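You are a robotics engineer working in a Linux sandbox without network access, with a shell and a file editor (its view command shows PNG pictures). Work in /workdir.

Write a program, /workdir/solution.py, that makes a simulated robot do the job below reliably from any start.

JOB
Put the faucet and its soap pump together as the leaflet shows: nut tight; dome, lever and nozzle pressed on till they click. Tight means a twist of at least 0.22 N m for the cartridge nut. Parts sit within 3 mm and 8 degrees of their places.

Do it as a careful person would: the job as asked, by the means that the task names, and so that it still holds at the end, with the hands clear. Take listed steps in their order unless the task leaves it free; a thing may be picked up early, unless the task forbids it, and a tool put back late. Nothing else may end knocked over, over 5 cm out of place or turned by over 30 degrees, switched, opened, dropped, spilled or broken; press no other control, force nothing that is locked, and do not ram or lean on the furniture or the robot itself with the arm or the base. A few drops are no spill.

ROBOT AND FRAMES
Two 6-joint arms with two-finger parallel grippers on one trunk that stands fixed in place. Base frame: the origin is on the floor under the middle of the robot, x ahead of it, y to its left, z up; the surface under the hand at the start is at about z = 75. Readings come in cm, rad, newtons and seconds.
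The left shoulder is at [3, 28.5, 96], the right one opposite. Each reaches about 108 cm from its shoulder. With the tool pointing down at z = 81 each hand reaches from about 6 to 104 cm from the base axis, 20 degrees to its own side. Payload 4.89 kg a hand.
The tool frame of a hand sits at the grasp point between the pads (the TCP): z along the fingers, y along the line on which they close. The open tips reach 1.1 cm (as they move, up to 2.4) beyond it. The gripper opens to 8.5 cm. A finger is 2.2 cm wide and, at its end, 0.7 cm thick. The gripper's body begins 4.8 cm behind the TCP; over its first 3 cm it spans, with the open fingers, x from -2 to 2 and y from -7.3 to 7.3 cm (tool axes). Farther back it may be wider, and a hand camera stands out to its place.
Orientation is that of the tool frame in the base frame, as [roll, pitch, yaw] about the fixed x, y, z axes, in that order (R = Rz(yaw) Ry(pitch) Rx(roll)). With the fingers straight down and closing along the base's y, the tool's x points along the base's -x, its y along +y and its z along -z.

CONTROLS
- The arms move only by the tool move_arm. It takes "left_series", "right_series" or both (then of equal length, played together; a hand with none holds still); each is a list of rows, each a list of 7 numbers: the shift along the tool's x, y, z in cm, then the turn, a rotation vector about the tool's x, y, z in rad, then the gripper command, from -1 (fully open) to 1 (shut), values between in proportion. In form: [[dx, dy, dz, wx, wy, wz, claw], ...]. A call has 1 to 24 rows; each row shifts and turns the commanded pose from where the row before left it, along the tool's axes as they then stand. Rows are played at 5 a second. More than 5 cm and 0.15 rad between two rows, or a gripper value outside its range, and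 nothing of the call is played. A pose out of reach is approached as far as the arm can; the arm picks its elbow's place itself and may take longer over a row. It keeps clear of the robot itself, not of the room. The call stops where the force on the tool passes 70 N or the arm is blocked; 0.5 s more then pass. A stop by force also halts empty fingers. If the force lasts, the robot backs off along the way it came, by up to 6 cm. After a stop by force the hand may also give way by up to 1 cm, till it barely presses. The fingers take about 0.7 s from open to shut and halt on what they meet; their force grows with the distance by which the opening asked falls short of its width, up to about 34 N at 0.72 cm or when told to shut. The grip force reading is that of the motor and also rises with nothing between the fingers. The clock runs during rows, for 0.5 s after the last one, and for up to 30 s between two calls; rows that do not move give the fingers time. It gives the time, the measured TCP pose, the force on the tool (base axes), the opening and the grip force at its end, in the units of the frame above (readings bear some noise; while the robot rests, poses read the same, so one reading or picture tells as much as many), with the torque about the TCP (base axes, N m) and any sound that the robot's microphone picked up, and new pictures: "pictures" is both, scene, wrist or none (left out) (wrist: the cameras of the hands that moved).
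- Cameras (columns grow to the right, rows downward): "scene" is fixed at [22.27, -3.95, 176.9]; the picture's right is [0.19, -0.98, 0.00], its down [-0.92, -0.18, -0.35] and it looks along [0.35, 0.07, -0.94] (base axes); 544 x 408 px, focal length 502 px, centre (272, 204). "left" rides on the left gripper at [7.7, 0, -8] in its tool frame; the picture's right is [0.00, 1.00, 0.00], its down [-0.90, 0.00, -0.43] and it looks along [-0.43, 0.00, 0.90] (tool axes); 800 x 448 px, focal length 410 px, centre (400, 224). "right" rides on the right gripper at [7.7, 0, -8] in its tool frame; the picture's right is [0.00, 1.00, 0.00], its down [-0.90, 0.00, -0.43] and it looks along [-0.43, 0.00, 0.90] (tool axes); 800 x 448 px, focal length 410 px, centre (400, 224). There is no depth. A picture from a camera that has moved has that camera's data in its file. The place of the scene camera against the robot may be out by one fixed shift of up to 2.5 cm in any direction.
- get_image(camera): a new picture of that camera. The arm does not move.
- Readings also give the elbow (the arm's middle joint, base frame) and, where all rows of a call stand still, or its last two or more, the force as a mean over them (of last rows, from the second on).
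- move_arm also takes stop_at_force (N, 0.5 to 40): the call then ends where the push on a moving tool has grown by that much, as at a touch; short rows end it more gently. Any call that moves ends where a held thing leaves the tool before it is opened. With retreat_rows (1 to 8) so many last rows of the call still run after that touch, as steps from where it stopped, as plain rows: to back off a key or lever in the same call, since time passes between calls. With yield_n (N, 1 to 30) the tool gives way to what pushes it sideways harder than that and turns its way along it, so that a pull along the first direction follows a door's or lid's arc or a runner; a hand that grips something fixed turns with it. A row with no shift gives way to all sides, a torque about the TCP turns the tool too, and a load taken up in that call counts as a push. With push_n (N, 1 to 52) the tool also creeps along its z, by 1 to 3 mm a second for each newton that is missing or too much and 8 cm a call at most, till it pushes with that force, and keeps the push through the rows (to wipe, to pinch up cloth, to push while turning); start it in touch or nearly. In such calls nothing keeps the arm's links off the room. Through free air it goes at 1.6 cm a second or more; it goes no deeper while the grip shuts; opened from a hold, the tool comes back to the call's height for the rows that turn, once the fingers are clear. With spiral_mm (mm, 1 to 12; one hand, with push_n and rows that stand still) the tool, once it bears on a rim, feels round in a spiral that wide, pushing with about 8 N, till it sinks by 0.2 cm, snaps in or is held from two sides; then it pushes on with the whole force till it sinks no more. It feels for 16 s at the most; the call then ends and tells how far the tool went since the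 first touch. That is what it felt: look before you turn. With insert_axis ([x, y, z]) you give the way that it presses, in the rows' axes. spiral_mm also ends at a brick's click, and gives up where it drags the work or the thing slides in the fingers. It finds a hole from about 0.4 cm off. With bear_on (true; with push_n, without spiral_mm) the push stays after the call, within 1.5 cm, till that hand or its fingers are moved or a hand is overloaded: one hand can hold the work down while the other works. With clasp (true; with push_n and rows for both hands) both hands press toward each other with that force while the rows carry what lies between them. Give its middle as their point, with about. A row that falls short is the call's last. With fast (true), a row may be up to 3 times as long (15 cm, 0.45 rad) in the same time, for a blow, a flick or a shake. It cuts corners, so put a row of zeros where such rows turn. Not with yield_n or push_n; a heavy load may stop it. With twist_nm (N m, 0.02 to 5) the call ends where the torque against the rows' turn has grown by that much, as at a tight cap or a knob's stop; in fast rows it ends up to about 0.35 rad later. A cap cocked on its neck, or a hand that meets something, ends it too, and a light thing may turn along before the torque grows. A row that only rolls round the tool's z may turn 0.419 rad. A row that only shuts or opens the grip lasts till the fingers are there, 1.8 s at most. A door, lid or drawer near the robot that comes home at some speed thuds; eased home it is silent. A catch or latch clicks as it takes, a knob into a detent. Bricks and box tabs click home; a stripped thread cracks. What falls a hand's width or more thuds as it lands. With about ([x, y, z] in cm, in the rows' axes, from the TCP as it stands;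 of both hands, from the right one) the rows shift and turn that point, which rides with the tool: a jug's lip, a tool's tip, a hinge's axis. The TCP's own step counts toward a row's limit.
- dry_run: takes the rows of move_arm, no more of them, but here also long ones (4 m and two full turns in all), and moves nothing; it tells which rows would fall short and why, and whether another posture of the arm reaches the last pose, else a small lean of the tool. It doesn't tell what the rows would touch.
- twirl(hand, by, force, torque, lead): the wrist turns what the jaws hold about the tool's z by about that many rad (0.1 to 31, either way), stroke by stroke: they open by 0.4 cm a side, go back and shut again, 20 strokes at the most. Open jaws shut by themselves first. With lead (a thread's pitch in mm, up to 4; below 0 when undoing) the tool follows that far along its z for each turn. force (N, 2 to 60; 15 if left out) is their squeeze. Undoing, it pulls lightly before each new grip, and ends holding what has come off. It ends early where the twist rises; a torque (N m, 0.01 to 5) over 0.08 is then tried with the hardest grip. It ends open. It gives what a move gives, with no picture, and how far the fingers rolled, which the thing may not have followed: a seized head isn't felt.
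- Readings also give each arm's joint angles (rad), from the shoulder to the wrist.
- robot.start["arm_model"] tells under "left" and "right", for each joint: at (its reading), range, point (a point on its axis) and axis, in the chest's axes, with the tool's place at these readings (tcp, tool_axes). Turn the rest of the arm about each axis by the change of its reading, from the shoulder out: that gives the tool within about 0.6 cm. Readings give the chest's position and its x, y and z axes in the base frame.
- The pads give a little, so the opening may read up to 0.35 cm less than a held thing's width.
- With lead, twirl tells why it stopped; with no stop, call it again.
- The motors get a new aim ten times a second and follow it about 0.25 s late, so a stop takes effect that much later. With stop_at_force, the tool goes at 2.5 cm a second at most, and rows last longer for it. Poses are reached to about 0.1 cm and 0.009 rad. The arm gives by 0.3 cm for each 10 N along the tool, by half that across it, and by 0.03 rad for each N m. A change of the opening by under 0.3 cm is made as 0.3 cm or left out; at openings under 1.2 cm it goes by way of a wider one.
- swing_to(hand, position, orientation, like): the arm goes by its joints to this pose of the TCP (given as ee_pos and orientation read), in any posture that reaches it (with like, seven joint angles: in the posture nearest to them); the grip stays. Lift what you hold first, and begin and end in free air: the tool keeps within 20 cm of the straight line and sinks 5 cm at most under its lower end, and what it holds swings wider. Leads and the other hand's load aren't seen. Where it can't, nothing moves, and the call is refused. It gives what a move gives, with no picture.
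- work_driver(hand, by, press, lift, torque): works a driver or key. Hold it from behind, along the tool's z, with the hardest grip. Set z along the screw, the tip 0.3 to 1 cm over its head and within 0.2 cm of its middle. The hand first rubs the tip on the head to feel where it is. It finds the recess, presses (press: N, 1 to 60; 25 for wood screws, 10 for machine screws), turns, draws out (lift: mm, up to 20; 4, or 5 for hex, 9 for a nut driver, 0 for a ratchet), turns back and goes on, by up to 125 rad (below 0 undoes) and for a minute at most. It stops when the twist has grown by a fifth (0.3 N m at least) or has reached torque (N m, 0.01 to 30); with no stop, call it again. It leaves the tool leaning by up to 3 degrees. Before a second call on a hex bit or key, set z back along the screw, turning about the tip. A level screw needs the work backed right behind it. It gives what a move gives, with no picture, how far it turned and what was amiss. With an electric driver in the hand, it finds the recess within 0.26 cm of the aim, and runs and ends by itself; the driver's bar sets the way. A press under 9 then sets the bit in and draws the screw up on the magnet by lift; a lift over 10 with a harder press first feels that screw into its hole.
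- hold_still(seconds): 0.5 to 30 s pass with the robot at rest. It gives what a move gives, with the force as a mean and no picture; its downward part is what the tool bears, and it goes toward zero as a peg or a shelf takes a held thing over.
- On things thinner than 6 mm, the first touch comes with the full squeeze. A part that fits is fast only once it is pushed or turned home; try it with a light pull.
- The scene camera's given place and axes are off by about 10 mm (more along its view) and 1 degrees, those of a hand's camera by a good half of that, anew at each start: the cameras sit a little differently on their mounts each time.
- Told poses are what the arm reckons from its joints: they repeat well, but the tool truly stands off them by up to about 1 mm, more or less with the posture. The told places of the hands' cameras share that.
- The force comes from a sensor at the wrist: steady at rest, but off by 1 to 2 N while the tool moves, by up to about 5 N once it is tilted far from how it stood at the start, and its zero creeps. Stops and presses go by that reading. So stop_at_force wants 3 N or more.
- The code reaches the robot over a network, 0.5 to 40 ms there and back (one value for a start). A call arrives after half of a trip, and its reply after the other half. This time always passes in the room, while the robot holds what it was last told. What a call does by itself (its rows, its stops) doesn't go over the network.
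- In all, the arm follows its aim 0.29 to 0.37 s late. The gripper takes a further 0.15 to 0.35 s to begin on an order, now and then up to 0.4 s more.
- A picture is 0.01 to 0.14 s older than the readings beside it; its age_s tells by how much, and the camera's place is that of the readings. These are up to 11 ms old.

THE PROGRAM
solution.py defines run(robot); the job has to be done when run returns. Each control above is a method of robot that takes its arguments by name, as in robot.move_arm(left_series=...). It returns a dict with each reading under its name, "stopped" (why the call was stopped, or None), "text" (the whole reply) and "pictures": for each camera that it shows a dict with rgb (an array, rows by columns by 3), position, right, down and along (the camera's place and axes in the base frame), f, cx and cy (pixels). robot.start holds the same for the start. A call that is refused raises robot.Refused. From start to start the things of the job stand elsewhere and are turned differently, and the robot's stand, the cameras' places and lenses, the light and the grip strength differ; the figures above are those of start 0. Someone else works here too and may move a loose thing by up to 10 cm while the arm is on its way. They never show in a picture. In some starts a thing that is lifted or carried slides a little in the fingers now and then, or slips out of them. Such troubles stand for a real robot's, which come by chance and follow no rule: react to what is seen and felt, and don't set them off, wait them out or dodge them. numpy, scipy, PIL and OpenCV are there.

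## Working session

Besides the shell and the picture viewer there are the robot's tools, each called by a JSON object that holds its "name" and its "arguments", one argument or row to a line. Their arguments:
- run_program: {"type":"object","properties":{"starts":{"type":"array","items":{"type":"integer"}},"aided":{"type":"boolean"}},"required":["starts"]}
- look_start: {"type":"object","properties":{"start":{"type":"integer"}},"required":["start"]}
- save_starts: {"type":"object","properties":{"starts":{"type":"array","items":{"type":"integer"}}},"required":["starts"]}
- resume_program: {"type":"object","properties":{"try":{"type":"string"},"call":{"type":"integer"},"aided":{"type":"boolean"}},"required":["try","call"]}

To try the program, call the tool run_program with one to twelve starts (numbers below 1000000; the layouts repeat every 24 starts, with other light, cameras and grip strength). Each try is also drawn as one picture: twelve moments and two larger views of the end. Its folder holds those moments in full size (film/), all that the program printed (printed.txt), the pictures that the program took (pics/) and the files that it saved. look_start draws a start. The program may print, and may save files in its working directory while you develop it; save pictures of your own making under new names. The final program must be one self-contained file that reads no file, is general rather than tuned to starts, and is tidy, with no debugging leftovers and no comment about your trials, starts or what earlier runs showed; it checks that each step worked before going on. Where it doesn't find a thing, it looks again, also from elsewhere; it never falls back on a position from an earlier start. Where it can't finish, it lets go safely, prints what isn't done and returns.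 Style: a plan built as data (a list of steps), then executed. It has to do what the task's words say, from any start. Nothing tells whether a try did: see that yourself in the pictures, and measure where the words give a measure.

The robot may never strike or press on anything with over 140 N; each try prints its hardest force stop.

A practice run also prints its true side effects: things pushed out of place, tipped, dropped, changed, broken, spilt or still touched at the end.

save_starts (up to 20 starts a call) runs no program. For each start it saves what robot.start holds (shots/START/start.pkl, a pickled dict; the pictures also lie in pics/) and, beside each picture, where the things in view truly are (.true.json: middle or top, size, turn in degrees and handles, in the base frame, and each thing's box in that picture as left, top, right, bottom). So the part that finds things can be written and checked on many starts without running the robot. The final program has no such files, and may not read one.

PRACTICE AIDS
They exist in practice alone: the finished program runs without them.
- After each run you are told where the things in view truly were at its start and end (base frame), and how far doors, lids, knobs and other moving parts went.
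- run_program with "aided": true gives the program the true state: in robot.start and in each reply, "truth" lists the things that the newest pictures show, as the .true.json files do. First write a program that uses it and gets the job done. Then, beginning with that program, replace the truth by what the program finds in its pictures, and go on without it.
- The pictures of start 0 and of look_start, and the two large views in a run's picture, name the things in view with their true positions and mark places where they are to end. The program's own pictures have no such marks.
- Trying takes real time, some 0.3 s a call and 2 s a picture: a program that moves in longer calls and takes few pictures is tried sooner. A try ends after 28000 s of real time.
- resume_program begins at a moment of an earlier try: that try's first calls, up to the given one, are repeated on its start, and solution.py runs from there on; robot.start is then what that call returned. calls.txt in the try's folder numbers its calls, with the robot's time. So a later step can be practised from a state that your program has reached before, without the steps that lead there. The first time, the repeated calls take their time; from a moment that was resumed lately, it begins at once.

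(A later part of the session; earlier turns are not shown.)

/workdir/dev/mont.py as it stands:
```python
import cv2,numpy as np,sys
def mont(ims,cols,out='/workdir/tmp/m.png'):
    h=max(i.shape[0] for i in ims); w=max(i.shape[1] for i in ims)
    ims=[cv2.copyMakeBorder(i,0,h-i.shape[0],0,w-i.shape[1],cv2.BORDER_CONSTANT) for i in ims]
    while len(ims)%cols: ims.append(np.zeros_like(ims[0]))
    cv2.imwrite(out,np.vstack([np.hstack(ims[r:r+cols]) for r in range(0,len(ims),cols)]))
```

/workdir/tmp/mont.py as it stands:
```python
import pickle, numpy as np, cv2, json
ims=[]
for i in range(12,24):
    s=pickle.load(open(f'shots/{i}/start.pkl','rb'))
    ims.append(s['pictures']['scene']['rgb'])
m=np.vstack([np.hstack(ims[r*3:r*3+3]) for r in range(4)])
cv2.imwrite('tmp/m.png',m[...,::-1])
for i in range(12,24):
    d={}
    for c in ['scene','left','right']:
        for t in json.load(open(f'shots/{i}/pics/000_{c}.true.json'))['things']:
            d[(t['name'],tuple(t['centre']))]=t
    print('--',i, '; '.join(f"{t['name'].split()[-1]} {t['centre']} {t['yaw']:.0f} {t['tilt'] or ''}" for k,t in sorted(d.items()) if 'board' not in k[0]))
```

```bash
cd /workdir/dev; cat p5_bench.py p6_planner.py
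```

```text
# --------------------------------------------------------------------------------------- bench

SEEN = 0.36
FINE = (4, 3, 2, 1.5, 1, 1)


def level(pose, height):
    """The pose stood upright at a height."""
    return shift(*pose[:2, 3], height) @ turn(Z, heading(pose[:3, 0]))


def best_of(things):
    return max(things, key=lambda thing: thing.score, default=None)


def turned_to_key(thing, views, screens):
    """A cartridge turned about its axis to where the views show its white key."""
    face = np.array([(1.85, y, z) for y in (-0.15, 0.15) for z in np.linspace(1.1, 2.8, 5)])
    scores = {}
    for yaw in np.arange(72) * np.pi / 36:
        points = carry(thing.pose @ turn(Z, yaw), face)
        turned = Thing(thing.shape, thing.pose @ turn(Z, yaw))
        white = [view.tint_at(points[view.shows(points, (turned, *screens))], PLAIN) for view in views]
        scores[yaw] = (np.concatenate(white).sum() + 0.2 * 3) / (sum(map(len, white)) + 3)
    smooth = ndimage.gaussian_filter1d(list(scores.values()), 1.0, mode="wrap")
    return Thing(thing.shape, thing.pose @ turn(Z, list(scores)[np.argmax(smooth)]))


class Bench:
    """What is known of the workplace."""

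    def __init__(self, deck):
        self.deck = deck
        self.leaflet = None
        self.loose = {}         # thing: kind
        self.fitted = []
        self.outline = None
        self.clutter = None

    @property
    def fixed(self):
        stand = [Thing(LEAFLET_STAND, self.leaflet.pose)] if self.leaflet else []
        return [self.deck, Thing(DECK_FEET, self.deck.pose), *stand, *self.fitted]

    def others(self, thing=None):
        return [other for other in (*self.fixed, *self.loose) if other is not thing]

    def around(self, thing, old=None):
        """The things that may hide this one."""
        return [other for other in self.others(old or thing)
                if norm((other.middle - thing.middle)[:2]) < other.shape.reach + thing.shape.reach + 6]

    def area(self, xs=(-36, 34), ys=(-42, 56)):
        corners = carry(self.deck.pose, [(x, y, 0) for x in xs for y in ys])
        return corners.min(0), corners.max(0)

    def find_leaflet(self, views):
        atlas = Atlas(views, *self.area((-36, -8), (-25, 25)), [self.deck], rim=23)
        yaws = heading(self.deck.pose[:3, 0]) + np.arange(-0.3, 0.31, 0.02)
        found = best_of(fit(Thing(LEAFLET, foot.pose), views, [1, 3, 0.01, 0.001, 0.001, 0.05], (10, 8, 6, 4, 3, 2),
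                            [self.deck]) for foot in atlas.search(LEAFLET_FOOT, [shift(z=TABLE)], yaws, 5))
        self.leaflet = found if found.score > 0.25 else None

    def refit(self, thing, kind, views, old=None):
        """The thing fitted to the four nearest views that show it."""
        screens = self.around(thing, old)
        skin = thin(thing.skin, 40)
        shares = {view: view.shows(skin, screens).mean() for view in views}
        near = sorted((view for view in views if shares[view] > 0.35),
                      key=lambda view: norm(view.eye - thing.middle) / shares[view])[:4]
        if not near:
            return Thing(thing.shape, thing.pose)
        if kind is cartridge and old is None:
            thing = turned_to_key(fit(thing, near, kind.slack, FINE[:3], screens), views, screens)
        return fit(thing, near, kind.slack, FINE, screens)

    def missing(self):
        kinds = list(LOOSE)
        for shape in (thing.shape for thing in (*self.loose, *self.fitted)):
            kinds.remove(next(kind for kind in kinds if kind.shape is shape))
        return kinds

    def find_loose(self, views, low, high):
        """Searches the views for everything that is missing."""
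        atlas = Atlas(views, low, high, self.fixed)
        for kind in self.missing():
            yaws = all_yaws(kind.shape) if kind.keyed else [0]
            places = atlas.search(kind.shape, kind.rests, yaws, 5, self.others())
            found = best_of(self.refit(place, kind, views) for place in places if self.holds(place.middle, -2))
            if found and found.score > SEEN and not overlaps(found, self.others()):
                self.loose[found] = kind

    def holds(self, point, margin):
        return cv2.pointPolygonTest(self.outline, tuple(map(float, point[:2])), True) > margin

    def of_kind(self, kind):
        return [thing for thing in self.loose if self.loose[thing] is kind]

    def forget_vanished(self, views):
        """Drops the loose things whose places the views show without them; returns whether there were any."""
        gone = []
        for thing, kind in self.loose.items():
            screens, skin = self.around(thing), thin(thing.skin, 40)
            clear = [view for view in views if view.shows(skin, screens).mean() > 0.6]
            if clear and fit(thing, clear, 0.3 * np.array(kind.slack), FINE[:3], screens).score < 0.5 * min(thing.score, 0.6):
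                gone.append(thing)
        for thing in gone:
            del self.loose[thing]
        return bool(gone)

    def bareness(self, points, views, screens, tints=(BENCH, BLUE)):
        """For each point, the best sign that bare bench shows behind it; below 0 where no view reaches."""
        bare = np.full(len(points), -1.0)
        for view in views:
            seen = view.holds(view.project(points))
            pixels = np.rint(view.project(points[seen])).astype(int)
            seen[seen] = view.open_area(screens, TABLE)[pixels[:, 1], pixels[:, 0]] > 0
            sign = np.max([view.tint_at(points[seen], tint) for tint in tints], axis=0)
            bare[seen] = np.maximum(bare[seen], sign)
        return bare

    def ground(self):
        low, high = self.area()
        return np.mgrid[low[0]:high[0]:0.5, low[1]:high[1]:0.5, TABLE:TABLE + 0.1][..., 0].transpose(1, 2, 0)

    def find_outline(self, views):
        grid = self.ground()
        bare = self.bareness(grid.reshape(-1, 3), views, [], [BENCH]).reshape(grid.shape[:2]) > 0.8
        patches, _ = ndimage.label(ndimage.binary_opening(bare, iterations=2))
        large = (patches > 0) & (np.bincount(patches.ravel())[patches] > 400)
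        self.outline = cv2.convexHull(grid[large][:, :2].astype(np.float32))

    def find_clutter(self, views):
        """Carves out what stands on the bench besides the known things."""
        grid = self.ground().reshape(-1, 3)
        bare = self.bareness(grid, views, self.others())
        grid = grid[(bare >= 0) & (bare < 0.4)]
        inside = [self.holds(point, 1) for point in grid]
        known = cKDTree(np.vstack([thing.skin[:, :2] for thing in self.others()]))
        column = grid[inside & (known.query(grid[:, :2])[0] > 1.2)]
        layers = [np.zeros((1, 3))]
        while len(column) and column[0, 2] < TABLE + 12:
            column = column + 0.75 * Z
            column = column[self.bareness(column, views, []) < 0.4]
            layers.append(column)
        self.clutter = cKDTree(np.vstack(layers))


# ------------------------------------------------------------------------------------- planning

APPROACH = 7.0
SPINS = np.arange(24) * np.pi / 12


@dataclass(eq=False)
class Grasp:
    """One way to take a thing and to bring it to its goal."""
    arm: Arm
    thing: Thing
    grip: Grip
    hold: np.ndarray        # the tool's pose in the thing's frame
    opening: float
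    goal: np.ndarray = None
    slide: np.ndarray = None
    cost: float = 0.0


def crowding(clearance):
    return 3 * np.exp(min((0.2 - clearance) / 0.25, 6))


def hand_at(tool, opening):
    return carry(tool, hand_skin(round(opening, 1)))


def link_points(links):
    return [(np.linspace(a, b, 2 + int(norm(b - a) / 4)), radius) for a, b, radius in links]


class Planner:
    def __init__(self, bench, arms):
        self.bench, self.arms = bench, arms

    def arm_clearance(self, arm, tool):
        """How far the arm's links stay from the fixed things; None where the pose is out of reach."""
        posture = arm.posture(tool)
        if posture:
            fixed = self.bench.fixed
            return min(min(gap(points, fixed, 12), points[:, 2].min() - TABLE) - radius
                       for points, radius in link_points(posture[0]))
        return None

    def clutter_gap(self, points):
        low = points[points[:, 2] < TABLE + 14]
        if self.bench.clutter is None or not len(low):
            return 3.0
        return min(self.bench.clutter.query(low, distance_upper_bound=3.4)[0].min() - 0.4, 3.0)

    def hand_cost(self, tool, opening, others):
        """How crowded it is for the hand at the pose and on its straight way there."""
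        points = np.vstack([hand_at(tool @ shift(z=-back), opening) for back in (0, 2.5, APPROACH)])
        return crowding(gap(points, others, 2)) + min(crowding(self.clutter_gap(points)), 8)

    def reach_cost(self, arm, tool):
        clearances = [self.arm_clearance(arm, tool @ shift(z=-back)) for back in (0, APPROACH)]
        if None in clearances:
            return np.inf
        roll = abs(arm.posture(tool)[1])
        return crowding(min(clearances) - 1.5) + 0.1 * roll + 2 * max(0, roll - 2.5) + 0.02 * norm(tool[:2, 3] - arm.base[:2])

    def holds(self, thing, kind):
        """The ways to put the pads on the thing, each with the cost of being awkward."""
        for grip in kind.grips:
            spins = SPINS + (0 if kind.keyed else -heading(thing.pose[:3, 0]))
            for spin, pitch, spare in itertools.product(spins, grip.pitches, (1.4, 0.7)):
                hold = grip.frame @ turn(Z, spin) @ DOWN @ turn(Y, pitch) @ shift(z=grip.reach - tip_reach(grip.width))
                tool = thing.pose @ hold
                if tool[2, 2] > -0.55 or hand_at(tool, grip.width)[:, 2].min() < TABLE + 0.1:
                    continue
                cost = grip.penalty + 4 * np.arccos(-hold[2, 2]) * (not grip.penalty) + 1.5 * (spare < 1)
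                cost += 1.5 * np.arccos(-tool[2, 2]) + kind.keyed * 1.2 * (1 - hold[0, 0])
                yield cost, grip, hold, grip.width + spare

    def place(self, arm, hold, opening, goals):
        """The best of the goals (pairs of cost and pose) for a thing that is held so."""
        best, others = (np.inf, None), self.bench.others()
        for cost, goal in sorted(((cost + self.reach_cost(arm, goal @ hold), goal) for cost, goal in goals),
                                 key=lambda option: option[0]):
            if cost >= best[0]:
                break
            cost += self.hand_cost(goal @ hold @ shift(z=-1.0), opening, others)
            best = min(best, (cost, goal), key=lambda option: option[0])
        return best

    def way_out(self, grasp):
        """The cost of the best sideways shift after which the thing lifts clear, and that shift."""
        others, skin = self.bench.others(grasp.thing), grasp.thing.skin
        hand = hand_at(grasp.thing.pose @ grasp.hold, grasp.grip.width)
        snug = min(gap(skin, others, 1), 0.25)
        best = np.inf, np.zeros(3)
        for length, angle in [(0, 0), *itertools.product((0.7, 1.5, 2.5, 4, 6), SPINS[::2])]:
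            if 0.4 * length >= best[0]:
                break
            slide = length * turn(Z, angle)[:3, 0]
            shifts = [slide * share + 0.3 * Z for share in (0.3, 0.6, 1) if length] + [slide + z * Z for z in range(1, 10)]
            cost = 0.4 * length + crowding(gap(np.vstack([skin + s for s in shifts]), others, 2) + 0.25 - snug)
            if cost < best[0]:
                cost += crowding(gap(np.vstack([hand + s for s in shifts[::2]]), others, 2) + 0.3)
                best = min(best, (cost, slide), key=lambda option: option[0])
        return best

    def hidden_share(self, thing, tool):
        eye, skin = (tool @ shift(z=-APPROACH) @ CAMERA_MOUNT)[:3, 3], thin(thing.skin, 30)
        return np.any([other.hides(skin, eye) for other in self.bench.around(thing)] + [skin[:, 0] > np.inf], axis=0).mean()

    def choose(self, things, kind, goals):
        """The cheapest way to take one of the things and bring it to one of the goals."""
        best = None
        options = [(*option, thing) for thing in things for option in self.holds(thing, kind)]
        for awkward, grip, hold, opening, thing in sorted(options, key=lambda option: option[0]):
            tool, bar = thing.pose @ hold, best.cost if best else 60
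            reach = {arm: awkward + self.reach_cost(arm, tool) for arm in self.arms}
            if min(reach.values()) + 1 >= bar or thing.shape.distance(hand_at(hold, opening)).min() < 0.15:
                continue
            crowd = self.hand_cost(tool, opening, self.bench.others(thing))
            for arm in self.arms:
                grasp = Grasp(arm, thing, grip, hold, opening, cost=reach[arm] + crowd)
                if grasp.cost + 1 < bar:
                    cost, grasp.goal = self.place(arm, hold, grip.width + 0.8, goals)
                    grasp.cost += cost + 3 * self.hidden_share(thing, tool)
                if grasp.goal is not None and grasp.cost < bar:
                    cost, grasp.slide = self.way_out(grasp)
                    grasp.cost += cost
                    if grasp.cost < bar:
                        best, bar = grasp, grasp.cost
        return best

    def free_spots(self, thing, kind, keep_clear):
        """Goals on the bare bench, near the thing and with room for the hand all round."""
        bench = self.bench
        rest = thing.pose if kind is not spout else turn(Z, heading(thing.pose[:3, 0])) @ SPOUT_RESTS[2]
        rest = shift(*-rest[:2, 3]) @ rest if kind is spout else shift(z=TABLE)
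        taken = cKDTree(np.vstack([other.skin[:, :2] for other in (*bench.others(thing), *keep_clear)]
                                  + [bench.clutter.data[:, :2]]))
        spots = [spot for spot in bench.ground()[::6, ::6].reshape(-1, 3)
                 if bench.holds(spot, 5) and taken.query(spot[:2])[0] > 6]
        goals = []
        for spot, yaw in itertools.product(spots, SPINS[::4]):
            goal = shift(*spot[:2]) @ turn(Z, yaw) @ rest
            skin = carry(goal, thin(kind.shape.skin, 40))
            room = taken.query(skin[:, :2])[0].min()
            if room > 2 and all(bench.holds(point, 2) for point in skin[::5]):
                goals.append((0.05 * norm(spot[:2] - thing.pose[:2, 3]) + max(0, 6 - room), goal))
        return sorted(goals, key=lambda option: option[0])[:40]

    def route(self, arm, goal):
        """Waypoints up, across and down to the goal, no higher than it takes to pass over everything."""
        start, others = arm.pose, self.bench.others()
        body = hand_skin(round(arm.opening, 1))
        if arm.load:
            body = np.vstack([body, arm.load.skin])
        best = -np.inf, None
        for height in np.arange(max(start[2, 3], goal[2, 3]), 122, 1.5):
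            high = [shift(z=height - pose[2, 3]) @ pose for pose in (start, goal)]
            across = arm.way(high[1], start=high[0], step=2.0)
            links = [self.arm_clearance(arm, pose) for pose in (high[0], *across[::2], high[1])]
            if None in links:
                continue
            points = np.vstack([carry(pose, body) for pose in across])
            ends = min(gap(carry(pose, body), others, 1.5) for pose in (start, goal))
            spare = min(gap(points, others, 1.5) - max(ends - 0.1, 0.3), self.clutter_gap(points) - 0.5, min(links) - 1.0)
            best = max(best, (spare, [*high, goal]), key=lambda option: option[0])
            if spare >= 0:
                break
        if best[0] < -1.0:
            raise Trouble(f"no clear way for the {arm.name} arm")
        return best[1]
```

```bash
cd /workdir/dev; cat p7_fitter.py p8_plan.py rec.py show.py
```

```text
# --------------------------------------------------------------------------------------- skills

class Fitter:
    def __init__(self, robot):
        self.robot = robot
        self.arms = [Arm(robot, "right"), Arm(robot, "left")]
        self.bench = self.planner = None
        self.views = []
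        self.grasp = self.spot = None

    # ---- looking around

    def park(self, arm):
        home = camera_above((50, arm.side * 42, TABLE), 46, arm.side * np.pi / 2)
        if norm(arm.pose[:3, 3] - home[:3, 3]) < 1:
            return
        if self.bench and self.bench.leaflet:
            arm.follow(*self.planner.route(arm, home))
        else:
            arm.follow(shift(z=max(0, 106 - arm.pose[2, 3])) @ arm.pose, home)

    def move(self, arm, goal):
        self.park(self.partner(arm))
        arm.follow(*self.planner.route(arm, goal))

    def overview(self, arm, spot):
        """A look straight down from high above the spot, or from as near to it as the arm reaches."""
        spot = np.array([*spot[:2], TABLE])
        for _ in range(20):
            pose = camera_above(spot, 43, arm.side * np.pi / 2)
            if arm.posture(pose):
                return pose
            spot[:2] += 0.04 * (np.array([50, arm.side * 20]) - spot[:2])
        raise Trouble("no place to look from")

    def find_deck(self):
        right, left = self.arms
        for arm, spot in ((right, (66, -3)), (right, (60, -28)), (left, (60, 25)), (right, (82, -3)), (right, (45, -3))):
            self.park(left if arm is right else right)
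            arm.follow(shift(z=max(0, 106 - arm.pose[2, 3])) @ arm.pose, self.overview(arm, spot))
            view = arm.look()
            atlas = Atlas([view], np.subtract(spot, (28, 22)), np.add(spot, (28, 22)))
            deck = best_of(fit(place, [view], [1, 1, 1, 0.02, 0.02, 0.1], (6, 5, *FINE[:4]))
                           for place in atlas.search(DECK, [shift(z=DECK_TOP)], all_yaws(DECK), 3))
            if deck.score > 0.52:
                self.bench = Bench(Thing(DECK, level(deck.pose, DECK_TOP)))
                self.planner = Planner(self.bench, self.arms)
                self.views.append(view)
                return
        raise Trouble("the deck was not found")

    def calibrate(self, arm, widths):
        deck = self.bench.deck
        views = [view for view in self.views if view.camera is arm.camera and view.holds(view.project(deck.middle), 60)]
        deck = fit(deck, views, [1, 1, 0.03, 0.002, 0.002, 0.1], widths, camera=arm.camera)
        if deck.score < 0.5:
            raise Trouble(f"the {arm.name} camera could not be calibrated")
        self.bench.deck = Thing(DECK, level(deck.pose, DECK_TOP))

    def sweep(self, arm):
        """Looks down on this arm's half of the bench."""
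        spots = sorted((carry(self.bench.deck.pose, (x, y, 0)) for x in (-12, 12) for y in (-22, -2, 18, 38)),
                       key=lambda spot: -arm.side * round(spot[1], -1))[:4]
        for spot in reversed(spots):
            arm.follow(self.overview(arm, spot))
            self.views.append(arm.look())

    def look_aslant(self, arm):
        """Looks at the deck from three sides."""
        middle = carry(self.bench.deck.pose, (0, 4, 0))
        for side in (-1.1, 0, 1.1):
            poses = (camera_above(middle, 33 / np.cos(slant), heading(middle - arm.base) + side * share, slant)
                     for share, slant in ((1, 0.445), (0.8, 0.55), (0.6, 0.65), (0.4, 0.75)))
            pose = next((pose for pose in poses if arm.posture(pose)), None)
            if pose is not None:
                arm.follow(pose)
                self.views.append(arm.look())

    def survey(self):
        self.find_deck()
        for arm, other in (self.arms, self.arms[::-1]):
            self.park(other)
            self.look_aslant(arm)
            self.sweep(arm)
            self.calibrate(arm, (14, 12, 10, 8, 6, 5, *FINE))
        self.bench.find_leaflet(self.views)
        self.bench.find_outline(self.views)
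        for arm in self.arms[::-1]:
            over = carry(self.bench.deck.pose, (0, 0, 14))
            for side in (-0.8, 0.8):
                self.move(arm, shift(*over) @ turn(Z, heading(over - arm.base) + side) @ DOWN)
                self.views.append(arm.look())
            self.calibrate(arm, (6, 5, *FINE))
        self.bench.find_loose(self.views, *self.bench.area())
        self.bench.find_clutter(self.views)

    def look_around(self, spot):
        """Takes stock again of what lies near the spot."""
        arm = self.arms[int(spot[1] > 0)]
        views = []
        for offset in (-9 * X, 9 * X):
            self.move(arm, self.overview(arm, spot + offset))
            views.append(arm.look())
        self.bench.forget_vanished(views)
        self.bench.find_loose(views, spot - 20, spot + 20)
        self.views = views

    def look_everywhere(self):
        self.views = []
        for arm in self.arms:
            self.move(arm, self.overview(arm, (55, arm.side * 30)))
            self.sweep(arm)
            self.look_aslant(arm)
        self.bench.forget_vanished(self.views)
        self.bench.find_loose(self.views, *self.bench.area())

    def locate(self, kind):
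        """The loose parts of a kind; looks for them again if none is known."""
        if not self.bench.of_kind(kind):
            self.look_everywhere()
        if not self.bench.of_kind(kind):
            raise Trouble(f"the {kind.name} was not found")
        return self.bench.of_kind(kind)

    # ---- taking a part

    def fetch(self, things, kind, goals):
        """Takes one of the things and lifts it clear."""
        bench = self.bench
        grasp = self.planner.choose(things, kind, goals)
        if grasp is None:
            raise Trouble(f"there is no way to take the {kind.name}")
        arm, known = grasp.arm, grasp.thing
        self.spot = known.middle
        self.park(self.partner(arm))
        if arm.opening < grasp.opening - 3:
            arm.set_opening(grasp.opening)
        arm.claw = claw_for(grasp.opening)
        self.move(arm, known.pose @ grasp.hold @ shift(z=-APPROACH))
        view = arm.look()
        thing = fit(known, [view], kind.slack, (8, 6, 5, *FINE), bench.around(known))
        if kind is cartridge:
            thing = self.find_key(thing, view, bench.around(known))
        del bench.loose[known]
        if thing.score < SEEN:
            raise Trouble(f"the {kind.name} is not where it was")
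        changed = bench.forget_vanished([view])
        bench.loose[thing] = kind
        if changed:
            raise Trouble(f"something near the {kind.name} has been moved")
        if not kind.keyed:
            grasp.hold = turn(Z, heading((inverse(thing.pose) @ known.pose)[:3, 0])) @ grasp.hold
        elif pose_gap(known.pose, thing.pose) > 1.5:
            return self.fetch([thing], kind, goals)
        tool = thing.pose @ grasp.hold
        arm.follow(tool @ shift(z=0.5 - APPROACH))
        if arm.feel(tool @ shift(z=-1.5)) or arm.feel(tool) > 0.35:
            raise Trouble(f"the fingers met something on their way to the {kind.name}")
        arm.set_opening(0)
        if abs(arm.opening - grasp.grip.width) > 0.5:
            raise Trouble(f"the fingers missed the {kind.name}")
        del bench.loose[thing]
        arm.load, arm.load_width = Thing(thing.shape, inverse(arm.pose) @ thing.pose), arm.opening
        self.grasp = grasp
        arm.follow(*(shift(*offset) @ arm.pose for offset in (0.3 * Z, grasp.slide + 0.3 * Z, grasp.slide + 3 * Z)), step=1.0)
        return grasp

    @staticmethod
    def find_key(thing, view, screens, **options):
        turned = turned_to_key(thing, [view], screens)
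        slack = [0.1, 0.1, 0.05, 0.01, 0.01, 0.1]
        return best_of([thing, fit(turned, [view], slack, (6, *FINE), screens, **options)])

    # ---- putting a part in its place

    def measure_load(self, arm, view):
        """The held part as the view shows it; it may have slid between the pads."""
        held = None
        for x, z in ((0, 0), (0, 0.6), (0.6, 0), (-0.6, 0), (0, 1.2), (0.6, 0.6), (-0.6, 0.6)):
            guess = Thing(arm.load.shape, view.tool @ shift(x, 0, z) @ arm.load.pose)
            held = best_of([fit(guess, [view], [0.3, 0.15, 0.3, 0.02, 0.08, 0.08], (12, 10, 8, 6, 5, *FINE), axes=view.tool),
                            *[held] * bool(held)])
            if held.score > 0.5:
                break
        if held.score < 0.25:
            raise Trouble("the held part could not be made out")
        arm.load = Thing(held.shape, inverse(view.tool) @ held.pose)
        return held

    def line_up(self, grasp, height):
        """Brings the held part to a height above its goal; returns the tool's pose for the part at the goal."""
        arm, bench = grasp.arm, self.bench
        self.spot = grasp.goal[:3, 3]
        self.move(arm, shift(z=height) @ grasp.goal @ inverse(arm.load.pose))
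        for _ in range(3):
            view = arm.look()
            held = self.measure_load(arm, view)
            deck = fit(bench.deck, [view], [0.2, 0.2, 0.05, 0.002, 0.002, 0.005], (5, *FINE), [held, *bench.fitted])
            drift = deck.pose @ inverse(bench.deck.pose) if deck.score > 0.45 else np.eye(4)
            seated = drift @ grasp.goal @ inverse(arm.load.pose)
            close = arm.is_at(shift(z=height) @ seated, 0.5)
            arm.follow(shift(z=height) @ seated)
            if close:
                break
        return seated

    def lower(self, grasp, step, rest):
        """Lowers the held part into its fit till it bears, at most rest above its seat; returns whether it does."""
        arm = grasp.arm
        mouth, hover = (height - step.seat[2, 3] for height in (step.mouth, step.clear + 0.9))
        for _ in range(2):
            seated = self.line_up(grasp, hover)
            if not arm.feel(shift(z=mouth + 0.35) @ seated):
                arm.feel(shift(z=step.depth) @ seated)
            if arm.pose[2, 3] - seated[2, 3] > rest:
                arm.press(9, spiral=3)
                if arm.pose[2, 3] - seated[2, 3] < mouth - 0.3 and arm.pose[2, 3] - seated[2, 3] > rest:
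                    arm.feel(shift(z=seated[2, 3] + step.depth - arm.pose[2, 3]) @ arm.pose)
            if arm.pose[2, 3] - seated[2, 3] <= rest:
                return seated
            arm.follow(shift(z=seated[2, 3] + hover - arm.pose[2, 3]) @ arm.pose, step=1.0)
        raise Trouble(f"the {step.kind.name} does not go into its place")

    def let_go(self, grasp, rise):
        """Opens the hand, draws it back and returns the part as it is then seen."""
        arm = grasp.arm
        guess = Thing(arm.load.shape, grasp.goal)
        arm.load = None
        arm.set_opening(grasp.grip.width + 0.9)
        back = shift(z=rise) if lean(arm.pose @ DOWN) < 0.35 else shift(*-APPROACH * arm.pose[:3, 2])
        arm.follow(back @ arm.pose, step=1.6)
        return self.inspect(arm, guess)

    def inspect(self, arm, guess):
        view = arm.look()
        screens = [thing for thing in self.bench.around(guess) if thing is not guess]
        return best_of(fit(Thing(guess.shape, shift(z=z) @ guess.pose), [view], [0.2, 0.2, 0.3, 0.04, 0.04, 0.1],
                           (8, 6, *FINE), screens) for z in (0, 0.6))

    def goals(self, step):
        seat = self.bench.deck.pose @ step.seat
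        if not step.kind.keyed:
            return [(0.0, seat @ turn(Z, spin)) for spin in SPINS[::2]]
        if step.kind is spout:
            return [(0.0, seat)] + [(3 + abs(spin), seat @ turn(Z, spin)) for spin in (0.4, -0.4, 0.8, -0.8, 1.2, -1.2)]
        return [(0.0, seat)]

    def misfit(self, thing, step):
        """What is wrong with how the thing sits, if anything."""
        error = inverse(self.bench.deck.pose @ step.seat) @ thing.pose
        if thing.score < 0.3:
            return "is not seen in its place"
        if norm(error[:2, 3]) > 0.22 or abs(error[2, 3]) > 0.2 or lean(error) > 0.08:
            return "does not sit right"
        if step.kind.keyed and step.kind is not spout and abs(heading(error[:3, 0])) > 0.11:
            return "does not point to the front"
        return None

    def accept(self, thing, step):
        fault = self.misfit(thing, step)
        if fault:
            if thing.score > SEEN:
                self.bench.loose[thing] = step.kind
            raise Trouble(f"the {step.kind.name} {fault}")
        self.bench.fitted.append(thing)

    def take_for(self, step):
        return self.fetch(self.locate(step.kind), step.kind, self.goals(step))

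    def slide_in(self, step):
        grasp = self.take_for(step)
        self.lower(grasp, step, step.rest)
        self.accept(self.let_go(grasp, max(step.clear - step.seat[2, 3], 3) + 4), step)

    def snap_on(self, step):
        grasp = self.take_for(step)
        self.lower(grasp, step, step.rest)
        heard = str(grasp.arm.reply.get("heard", ""))
        for force in (24, 36):
            if "snap" not in heard:
                heard = grasp.arm.press(force)
        self.accept(self.let_go(grasp, APPROACH), step)

    def screw_on(self, step):
        grasp = self.take_for(step)
        arm = grasp.arm
        self.lower(grasp, step, step.rest)
        thing = self.let_go(grasp, APPROACH)
        over = level(thing.pose, thing.pose[2, 3])
        over[:2, 3] = grasp.goal[:2, 3]
        tool = over @ shift(z=0.35 + tip_reach(4.8)) @ turn(Z, heading(-(inverse(over) @ arm.pose)[:3, 0])) @ DOWN
        arm.follow(shift(z=2.5) @ tool)
        arm.feel(tool)
        for _ in range(4):
            arm.note(self.robot.twirl(hand=arm.name, by=25.0, torque=0.33, lead=2.0, force=25))
            if arm.reply["stopped"]:
                break
        arm.claw = claw_for(arm.opening)
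        arm.follow(shift(z=APPROACH) @ arm.pose, step=1.6)
        self.accept(self.inspect(arm, Thing(NUT, grasp.goal)), step)

    def set_aside(self, thing, kind, keep_clear):
        grasp = self.fetch([thing], kind, self.planner.free_spots(thing, kind, keep_clear))
        self.set_down(grasp, kind)

    def set_down(self, grasp, kind):
        seated = self.line_up(grasp, 2.5)
        grasp.arm.feel(shift(z=-0.3) @ seated, force=3.5)
        thing = self.let_go(grasp, APPROACH)
        if thing.score < SEEN:
            raise Trouble(f"the {kind.name} is not where it was put down")
        self.bench.loose[thing] = kind

    def make_room(self, step):
        """Moves away the parts that the fitted spout would bar."""
        bench = self.bench
        barrier = Thing(SPOUT, bench.deck.pose @ step.seat)
        for later in PLAN[PLAN.index(step) + 2:]:
            for thing in bench.of_kind(later.kind):
                if cKDTree(barrier.skin[:, :2]).query(thing.pose[:2, 3])[0] > 11:
                    continue
                then = copy.copy(bench)
                then.loose = {other: kind for other, kind in bench.loose.items() if kind is not spout}
                then.fitted = [*bench.fitted, barrier]
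                grasp = Planner(then, self.arms).choose([thing], later.kind, self.goals(later))
                if grasp and grasp.cost < 8:
                    continue
                now = self.planner.choose([thing], later.kind, self.planner.free_spots(thing, later.kind, [barrier]))
                if not now or now.cost > 12:
                    then.fitted = bench.fitted
                    now = Planner(then, self.arms).choose([thing], later.kind, self.planner.free_spots(thing, later.kind, [barrier]))
                    if not now or (grasp and now.cost > grasp.cost - 3):
                        continue
                    self.set_aside(self.locate(spout)[0], spout, [barrier, thing])
                elif grasp and now.cost > grasp.cost - 1:
                    continue
                self.set_aside(thing, later.kind, [barrier])

    # ---- running the plan

    def partner(self, arm):
        return self.arms[arm is self.arms[0]]

    def recover(self):
        """Puts down what is held, draws back and looks afresh at where the work was."""
        for arm in self.arms:
            if arm.load:
                kind = next(kind for kind in LOOSE if kind.shape is arm.load.shape)
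                arm.follow(shift(z=3) @ arm.pose, step=1.0)
                held = Thing(kind.shape, arm.pose @ arm.load.pose)
                goals = self.planner.free_spots(held, kind, [])
                self.grasp.goal = self.planner.place(arm, inverse(arm.load.pose), arm.opening + 0.8, goals)[1]
                if self.grasp.goal is None:
                    raise Trouble(f"there is no place to put the {kind.name} down")
                self.set_down(self.grasp, kind)
            elif arm.pose[2, 3] < 104:
                if arm.claw > 0.9 and arm.opening > 0.5:
                    arm.set_opening(arm.opening + 0.9)
                arm.follow(arm.pose @ shift(z=-5), step=1.6)
        self.look_around(self.spot)

    def carry_out(self, step):
        for attempts_left in reversed(range(6)):
            try:
                return step.action(self, step)
            except Trouble:
                if not attempts_left:
                    raise
                self.recover()


# ----------------------------------------------------------------------------------------- plan

@dataclass(frozen=True, eq=False)
class Step:
    title: str
    action: Callable
    kind: Kind
    seat: np.ndarray        # where the part ends, in the deck's frame
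    mouth: float = 0.0      # its height over the deck where its close fit begins
    clear: float = 0.0      # its height over the deck where it passes over all that is in place
    rest: float = 0.25      # how far above its seat it may come to bear
    depth: float = -0.3     # how far above its seat the hand stops if it does not bear


PLAN = [
    Step("lower bearing ring over the body", Fitter.slide_in, ring, shift(z=0.8), 8.2, 8.2, rest=3.0, depth=0.95),
    Step("room for the spout", Fitter.make_room, spout, shift(z=1.62)),
    Step("spout over the body", Fitter.slide_in, spout, shift(z=1.62), 8.2, 8.2),
    Step("upper bearing ring over the body", Fitter.slide_in, ring, shift(z=6.15), 8.2, 8.2),
    Step("cartridge into the body, key in the slot", Fitter.slide_in, cartridge, shift(z=4.9), 8.2, 8.2),
    Step("cartridge nut screwed tight", Fitter.screw_on, nut, shift(z=7.05), 8.4, 11.4, rest=0.85),
    Step("dome pressed on", Fitter.snap_on, dome, shift(z=7.05), 8.85, 11.4, rest=0.7),
    Step("lever pressed on", Fitter.snap_on, lever, shift(z=10.03), 11.4, 11.4, rest=0.7),
    Step("soap pump into its flange", Fitter.slide_in, pump, shift(0, PUMP_SEAT, -1.8), 1.2, 1.2),
    Step("nozzle pressed on", Fitter.snap_on, nozzle, shift(0, PUMP_SEAT, 2.65), 4.05, 4.05, rest=0.7),
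]


def run(robot):
    fitter = Fitter(robot)
    fitter.survey()
    for step in PLAN:
        fitter.carry_out(step)
    for arm in fitter.arms:
        fitter.park(arm)


# ---- development wrapper: records every call and every fit
import pickle as _pickle, time as _time, traceback as _tb
_LOG=[]; _FITS=[]; _OUT=open('dev.txt','w')
def _say(*a):
    print(f'[{len(_LOG)-1}]',*a,file=_OUT); _OUT.flush()
np.set_printoptions(precision=2,suppress=True,linewidth=200)
class _Rec:
    def __init__(s,robot): s._r=robot; s.start=robot.start; s.Refused=robot.Refused; _LOG.append(('start',{},s._pack(robot.start)))
    def _pack(s,rep):
        rep=dict(rep); rep['pictures']={k:{**p,'rgb':cv2.imencode('.png',p['rgb'])[1]} for k,p in (rep.get('pictures') or {}).items()}; return rep
    def __getattr__(s,name):
        def call(**k):
            rep=getattr(s._r,name)(**k); _LOG.append((name,k,s._pack(rep)))
            h=k.get('hand') or ('left' if 'left_series' in k else 'right')
            opts={a:b for a,b in k.items() if 'series' not in a and a!='pictures'}
            extra=[l for l in rep['text'].split('\n') if not l.startswith(('left_','right_','chest','time_s','left joints','right joints','truth'))]
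            rows=k.get(h+'_series',[])
            if name!='get_image' and (opts or extra or (len(rows)==1)):
                _say(name,h[0],len(rows),opts,'pos',rep[h+'_ee_pos'],'F',rep[h+'_force'],'w',rep[h+'_grip_width'],rep[h+'_finger_force'],' / '.join(extra).replace("the force on the tool changed by as much as was asked; the commanded pose now lies on the row's line, as far along as the tool got",'touch'))
            return rep
        return call
_SHAPES={id(v):k for k,v in list(globals().items()) if isinstance(v,Shape)}
_vinit=View.__init__
def _vnew(s,pic,*a,**k): _vinit(s,pic,*a,**k); s.call=len(_LOG)-1
View.__init__=_vnew
_fit=fit
def fit(thing,views,slack,widths,screens=(),axes=None,camera=None):
    out=_fit(thing,views,slack,widths,screens,axes,camera)
    if len(views)==1 and _LOG and views[0].call==len(_LOG)-1 and _STATE.get('busy'):
        n=_SHAPES.get(id(thing.shape)); d=to_twist(inverse(thing.pose)@out.pose)
        _say('  fit',n,round(out.score,2),'moved',d[:3],np.degrees(d[3:]).round(1),'in deck',to_twist(inverse(_STATE['fitter'].bench.deck.pose)@out.pose)[:3])
        _FITS.append(dict(call=views[0].call,shape=n,pose=out.pose,score=out.score,corr=views[0].camera.correction,screens=[(_SHAPES.get(id(t.shape)),t.pose) for t in screens]))
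    return out
_STATE={}
_choose=Planner.choose
def _c(s,things,kind,goals,*a,**k):
    t=_time.process_time(); g=_choose(s,things,kind,goals,*a,**k); _STATE['busy']=True
    if g: _say('CHOOSE',kind.name,g.arm.name,'cost',round(g.cost,1),'at',g.thing.pose[:3,3],'open',round(g.opening-g.grip.width,1),'tilt',np.degrees(np.arccos(-g.hold[2,2])).round(),'spin',np.degrees(heading(g.hold[:3,0])).round(),'slide',g.slide[:2],'cpu',round(_time.process_time()-t,1))
    return g
Planner.choose=_c
_finit=Fitter.__init__
def _fi(s,*a): _finit(s,*a); _STATE['fitter']=s
Fitter.__init__=_fi
_tinit=Trouble.__init__
def _ti(s,*a): _tinit(s,*a); _say('TROUBLE',*a)
Trouble.__init__=_ti
_run=run
def run(robot):
    rec=_Rec(robot)
    try: _run(rec)
    except Exception: _say(_tb.format_exc()); print(_tb.format_exc().strip().split("\n")[-1][:150])
    finally:
        _pickle.dump(_LOG,open('log.pkl','wb')); _pickle.dump(_FITS,open('fits.pkl','wb'))
from util import *
S=module()
run=sys.argv[1]; d=glob.glob(f'/workdir/runs/{run}')[0]
log=pickle.load(open(d+'/log.pkl','rb')); fits=pickle.load(open(d+'/fits.pkl','rb'))
calls=sorted({f['call'] for f in fits}); 
if len(sys.argv)>2: calls=[int(c) for c in sys.argv[2:]]
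ims=[]
for c in calls:
    n,k,r=log[c]; r=unpack(r); h=k['camera']; last=[x[2] for x in log[:c] if 'left_ee_pos' in x[2]][-1]
    fs=[f for f in fits if f['call']==c]; cam=S.Camera()
    if fs: cam.correction=fs[0]['corr']
    v=S.View(r['pictures'][h],cam,toolpose(S,last,h),last[h+'_grip_width']); im=np.ascontiguousarray(v.rgb[...,::-1])
    best={}
    for f in fs:
        if f['shape'] not in best or f['score']>=best[f['shape']]['score']: best[f['shape']]=f
    for i,f in enumerate(best.values()):
        t=S.Thing(getattr(S,f['shape']),f['pose']); P,_=v.outline(t,[S.Thing(getattr(S,a),p) for a,p in f['screens'] if a])
        for q in v.project(S.carry(t.pose,P)): cv2.circle(im,(int(round(q[0])),int(round(q[1]))),1,[(255,0,255),(0,0,255),(255,255,0)][i%3],-1)
    im=im[::-1,::-1][:,160:640].copy(); cv2.putText(im,f'{c} '+' '.join(f"{f['shape']} {f['score']:.2f}" for f in best.values()),(5,440),0,.55,(0,255,255),2); ims.append(im)
mont(ims,4 if len(ims)>3 else len(ims))
```

```bash
cd /workdir; cat dev/util.py
```

```text
import sys,glob,pickle,json,time,types; sys.path.insert(0,'/workdir/dev')
from mont import mont
import numpy as np,cv2
np.set_printoptions(precision=2,suppress=True,linewidth=200)
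def source(): return ''.join(open(f).read() for f in sorted(glob.glob('/workdir/dev/p[0-9]_*.py')))
def module():
    m=types.ModuleType('sol'); sys.modules['sol']=m; open('/workdir/tmp/sol_src.py','w').write(source()); exec(compile(source(),'/workdir/tmp/sol_src.py','exec'),m.__dict__)
    init=m.View.__init__
    def new(s,pic,*a,**k): init(s,pic,*a,**k); s.rgb=pic['rgb']
    m.View.__init__=new
    return m
def unpack(rep):
    rep=dict(rep); rep['pictures']={k:{**p,'rgb':cv2.imdecode(p['rgb'],1)} for k,p in rep['pictures'].items()}; return rep
def loadlog(run): return [(n,k,unpack(r)) for n,k,r in pickle.load(open(glob.glob(f'/workdir/runs/{run}*/log.pkl')[0],'rb'))]
def toolpose(S,rep,h):
    P=S.shift(*rep[h+'_ee_pos']); P[:3,:3]=S.Rotation.from_euler('xyz',rep[h+'_orientation']).as_matrix(); return P
def views_of(S,log,cams=None):
    cams=cams or {'left':S.Camera(),'right':S.Camera()}; out=[]; last=log[0][2]
    for i,(n,k,r) in enumerate(log[1:],1):
        if 'left_ee_pos' in r: last=r
        for h,p in r['pictures'].items():
            if h!='scene':
                v=S.View(p,cams[h],toolpose(S,last,h),last[h+'_grip_width']); v.hand=h; v.call=i; v.truth=r.get('truth'); out.append(v)
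    return out,cams
def overlay(S,v,things,crop=None,size=390,screens=()):
    im=np.ascontiguousarray(v.rgb[...,::-1]); M=np.array([[1.,0,0],[0,1,0]])
    if crop is not None:
        t=things[0]; c=v.project(t.middle); w=crop*v.focal/S.norm(t.middle-v.eye); s=size/(2*w)
        M=np.array([[-s,0,s*(c[0]+w)],[0,-s,s*(c[1]+w)]]); im=cv2.warpAffine(im,M,(size,size),flags=cv2.INTER_CUBIC)
    else: im=im.copy()
    for k,t in enumerate(things):
        P,_=v.outline(t,screens)
        for q in v.project(S.carry(t.pose,P))@M[:,:2].T+M[:,2]: cv2.circle(im,(int(round(q[0])),int(round(q[1]))),0 if crop is None else 1,[(255,0,255),(0,0,255),(255,255,0)][k%3],-1)
    return im
def truth_things(S,truth):
    """Things from a truth list (spout pose approximate)."""
    out={}
    shapes={'bearing ring':'RING','swivel spout':'SPOUT','faucet cartridge':'CARTRIDGE','soap pump':'PUMP','cartridge nut':'NUT','dome cover':'DOME','faucet lever':'LEVER','pump nozzle':'NOZZLE','spout rest':'SPOUT_REST','pump block':'PUMP_BLOCK'}
    mids={'SPOUT':(7.35,0,4.2),'LEVER':(3.05,0,1.95),'NOZZLE':(2.25,0,1.2),'CARTRIDGE':(0.17,0,3.24)}
    for t in truth:
        if t['name'] in shapes:
            n=shapes[t['name']]; sh=getattr(S,n); m=mids.get(n,(0,0,t['size'][2]/2))
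            P=S.shift(*t['centre'])@S.turn(S.Z,np.radians(t['yaw']-90))@S.turn(S.Y,np.radians(t.get('tilt',0)))@S.shift(*-np.array(m,float))
            out[n+('2' if n in out else '')]=S.Thing(sh,P); out[list(out)[-1]].tilt=t.get('tilt',0)
    return out
def load009(S,st):
    log=[(n,k,unpack(r)) for n,k,r in pickle.load(open(f'/workdir/runs/009_start{st}/log.pkl','rb'))]
    cal=pickle.load(open(f'/workdir/tmp/cal009_{st}.pkl','rb'))
    vs,cams=views_of(S,log)
    for h in cams: cams[h].correction=cal['cam'][h]
    truth=[]
    for l in [log[0][2]['truth']]+[v.truth or [] for v in vs]:
        for t in l:
            if not any(u['name']==t['name'] and np.linalg.norm(np.subtract(u['centre'],t['centre']))<1 for u in truth): truth.append(t)
    return vs,S.Thing(S.DECK,cal['deck']['right']),truth
def fitdims(S,make,par,cases,widths=(5,3,2,1.5,1,1),fixed=(),prior=.5):
    """make(**par)->solids ; cases: list of (pose, views, screens)"""
    par=dict(par); keys=[k for k in par if k not in fixed]
    def pts(par,eye):
        sol=make(**par); runs=[r for so in sol for r in so.edges(eye,.3)]
        return sol,np.vstack([r[0] for r in runs]),np.vstack([r[1] for r in runs])
    for w in widths:
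        A=[];B=[]
        for pose,views,screens in cases:
            for v in views:
                eye=S.carry(S.inverse(pose),v.eye); sol,P,D=pts(par,eye)
                vis=~S.Shape(sol,step=3).hides(P,eye); vis[vis]=v.shows(S.carry(pose,P[vis]),screens)
                if vis.sum()<3: continue
                Pw=S.carry(pose,P[vis]); n,r,tr=v.match(Pw,D[vis]@pose[:3,:3].T,w); uv=v.project(Pw); J=[]
                for k in keys:
                    for e in (1e-4,-1e-4):
                        _,P2,_=pts({**par,k:par[k]+e},eye)
                        if len(P2)==len(P): break
                    J.append(((v.project(S.carry(pose,P2[vis]))-uv)*n).sum(1)/e)
                ww=np.sqrt(tr/(tr+.3)); A.append(np.array(J).T*ww[:,None]); B.append(r*ww)
        A=np.vstack(A);B=np.concatenate(B)
        dx=np.linalg.solve(A.T@A+np.eye(len(keys))*(w/prior)**2*4,A.T@B)
        for k,d in zip(keys,dx): par[k]+=d
    print({k:round(float(v),2) for k,v in par.items()},'rms',B.std().round(2)); return par
```

```bash
cd /workdir; cut -c1-260 runs/012_start22/dev.txt | head -70; echo; cut -c1-260 runs/012_start2/dev.txt
```

```text
[44] CHOOSE bearing ring right cost 2.5 at [ 41.1  -25.56  75.  ] open 1.4 tilt 0.0 spin 180.0 slide [0. 0.] cpu 2.1
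[46]   fit RING 0.9 moved [-0.02  0.02  0.02] [-0.  -0.1  0.1] in deck [15.36 19.07 -6.98]
[46]   fit NUT 0.32 moved [-0.02 -0.   -0.  ] [0. 0. 0.] in deck [ 4.92 24.73 -7.01]
[48] move_arm r 13 {'stop_at_force': 5.0} pos [41.02, -25.59, 78.78] F [0.1, -0.4, 1.2] w 6.52 0.0 
[49] move_arm r 5 {'stop_at_force': 5.0} pos [41.05, -25.54, 77.27] F [0.5, 0.0, 0.5] w 6.52 0.0 
[50] move_arm r 1 {} pos [41.05, -25.54, 77.28] F [0.7, 0.3, 0.8] w 5.16 30.1 
[53]   fit RING 0.9 moved [ 0.05  0.01 -0.03] [ 0.1 -0.3  0. ] in deck [ 0.   -0.21  9.06]
[53]   fit DECK 0.81 moved [-0.03 -0.01 -0.05] [ 0.  0. -0.] in deck [-0.03 -0.01 -0.05]
[55] move_arm r 3 {'stop_at_force': 5.0} pos [56.41, -6.55, 92.75] F [0.3, -0.6, 0.9] w 5.16 29.7 
[56] move_arm r 17 {'stop_at_force': 5.0} pos [56.47, -6.49, 87.1] F [-0.1, -0.1, 0.4] w 5.16 30.4 stopped in row 16 (right hand): touch
[57] move_arm r 1 {} pos [56.48, -6.48, 87.01] F [0.5, -0.1, 1.1] w 6.04 0.1 
[59]   fit RING 0.77 moved [-0.07 -0.01  0.12] [ 0.1 -1.4 -0.1] in deck [0.05 0.04 0.92]
[59]   fit RING 0.72 moved [-0.11 -0.01 -0.08] [ 0.2 -1.4 -0.1] in deck [0.09 0.06 1.32]
[59] CHOOSE bearing ring right cost 2.3 at [ 46.61 -17.03  75.  ] open 1.4 tilt 0.0 spin 180.0 slide [0. 0.] cpu 1.6
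[59] CHOOSE spout right cost 18.9 at [55.01  5.66 77.64] open 1.4 tilt 72.0 spin 168.0 slide [0. 0.] cpu 0.8
[61]   fit SPOUT 0.61 moved [0.05 0.01 0.08] [-0.7 -0.2 -0.1] in deck [  1.37 -12.08  -4.36]
[61]   fit SPOUT_REST 0.58 moved [-0.04  0.03 -0.  ] [ 0.  -0.  -0.3] in deck [  0.55 -17.06  -7.05]
[61]   fit PUMP_BLOCK 0.51 moved [-0.08  0.05 -0.  ] [-0.  -0.  -0.3] in deck [ -5.52 -26.99  -7.02]
[63] move_arm r 13 {'stop_at_force': 5.0} pos [62.79, 4.69, 79.83] F [1.4, 1.2, 2.0] w 3.36 0.0 
[64] move_arm r 5 {'stop_at_force': 5.0} pos [62.45, 4.85, 78.42] F [1.2, 0.4, 1.5] w 3.36 0.1 
[65] move_arm r 1 {} pos [62.41, 4.81, 78.46] F [0.4, 0.6, 4.3] w 2.08 29.8 
[67] move_arm r 24 {} pos [62.5, 4.73, 97.18] F [2.3, 1.2, 1.0] w 0.0 24.6 stopped in row 5 (right hand): the held thing left the tool; the commanded pose is now the measured one
[67] TROUBLE the part slipped out of the fingers
[72]   fit RING 0.79 moved [ 0.01 -0.02  0.  ] [-0.  0. -0.] in deck [ 9.83 10.58 -7.  ]
[72] CHOOSE spout left cost 11.8 at [56.11  2.54 75.52] open 1.4 tilt 28.0 spin 169.0 slide [0.  0.7] cpu 10.3
[75]   fit SPOUT 0.25 moved [ 0.19  0.19 -0.14] [ 2.2 -3.1  1.2] in deck [ 0.17 -9.23 -6.62]
[75] TROUBLE the spout is not where it was
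[80] CHOOSE spout left cost 11.3 at [56.14  2.6  75.65] open 1.4 tilt 14.0 spin 174.0 slide [0.  0.7] cpu 13.4
[82]   fit SPOUT 0.41 moved [ 0.38 -0.07 -0.14] [ 0.1 -5.   2.5] in deck [-0.08 -9.11 -6.46]
[82]   fit SPOUT_REST 0.67 moved [ 0.    0.05 -0.  ] [ 0. -0. -0.] in deck [  0.58 -17.04  -7.05]
[82]   fit PUMP_BLOCK 0.49 moved [ 0.    0.02 -0.  ] [-0.  -0.   0.3] in deck [ -5.43 -27.03  -7.02]
[82]   fit CARTRIDGE 0.65 moved [-0.   -0.02 -0.  ] [-0.   0.  -0.4] in deck [-13.32   9.54  -7.01]
[82]   fit PUMP 0.64 moved [-0.02  0.   -0.  ] [-0.  0.  0.] in deck [-13.72   1.33  -7.  ]
[84] move_arm l 13 {'stop_at_force': 5.0} pos [60.94, 5.07, 82.72] F [0.9, 0.0, 0.9] w 3.4 0.0 
[85] move_arm l 5 {'stop_at_force': 5.0} pos [61.18, 4.68, 81.36] F [1.2, -0.7, 1.4] w 3.4 0.0 
[86] move_arm l 1 {} pos [61.26, 4.74, 81.64] F [2.3, 1.5, 7.0] w 0.0 19.9 
[86] TROUBLE the fingers missed the spout
[87] move_arm l 5 {} pos [60.61, 5.3, 83.98] F [1.1, -0.1, 0.8] w 0.0 24.3 stopped in row 3 (left hand): the held thing left the tool; the commanded pose is now the measured one
[87] TROUBLE the left arm did not get through: stopped in row 3 (left hand): the held thing left the tool; the commanded pose is now the measured one
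[87] Traceback (most recent call last):
  File "solution.py", line 1454, in carry_out
    return step.action(self, step)
           ~~~~~~~~~~~^^^^^^^^^^^^
  File "solution.py", line 1360, in slide_in
    grasp = self.take_for(step)
  File "solution.py", line 1357, in take_for
    return self.fetch(self.locate(step.kind), step.kind, self.goals(step))
           ~~~~~~~~~~^^^^^^^^^^^^^^^^^^^^^^^^^^^^^^^^^^^^^^^^^^^^^^^^^^^^^
  File "solution.py", line 1250, in fetch
    raise Trouble(f"the fingers missed the {kind.name}")
<run_path>.Trouble: the fingers missed the spout

During handling of the above exception, another exception occurred:

Traceback (most recent call last):
  File "solution.py", line 1547, in run
    try: _run(rec)
         ~~~~^^^^^
  File "solution.py", line 1493, in run
    fitter.carry_out(step)
    ~~~~~~~~~~~~~~~~^^^^^^
  File "solution.py", line 1458, in carry_out
    self.recover()
    ~~~~~~~~~~~~^^
  File "solution.py", line 1448, in recover
    arm.follow(arm.pose @ shift(z=-5), step=1.6)
    ~~~~~~~~~~^^^^^^^^^^^^^^^^^^^^^^^^^^^^^^^^^^
  File "solution.py", line 746, in follow
    raise Trouble(f"the {self.name} arm did not get through: {self.reply['stopped'] or 'it fell short'}")
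<run_path>.Trouble: the left arm did not get through: stopped in row 3 (left hand): the held thing left the tool; the commanded pose is now the measured one

[40] TROUBLE no clear way for the right arm
[40] Traceback (most recent call last):
  File "solution.py", line 1547, in run
    try: _run(rec)
         ~~~~^^^^^
  File "solution.py", line 1491, in run
    fitter.survey()
    ~~~~~~~~~~~~~^^
  File "solution.py", line 1180, in survey
    self.move(arm, shift(*over) @ turn(Z, heading(over - arm.base) + side) @ DOWN)
    ~~~~~~~~~^^^^^^^^^^^^^^^^^^^^^^^^^^^^^^^^^^^^^^^^^^^^^^^^^^^^^^^^^^^^^^^^^^^^^
  File "solution.py", line 1113, in move
    arm.follow(*self.planner.route(arm, goal))
                ~~~~~~~~~~~~~~~~~~^^^^^^^^^^^
  File "solution.py", line 1086, in route
    raise Trouble(f"no clear way for the {arm.name} arm")
<run_path>.Trouble: no clear way for the right arm
```

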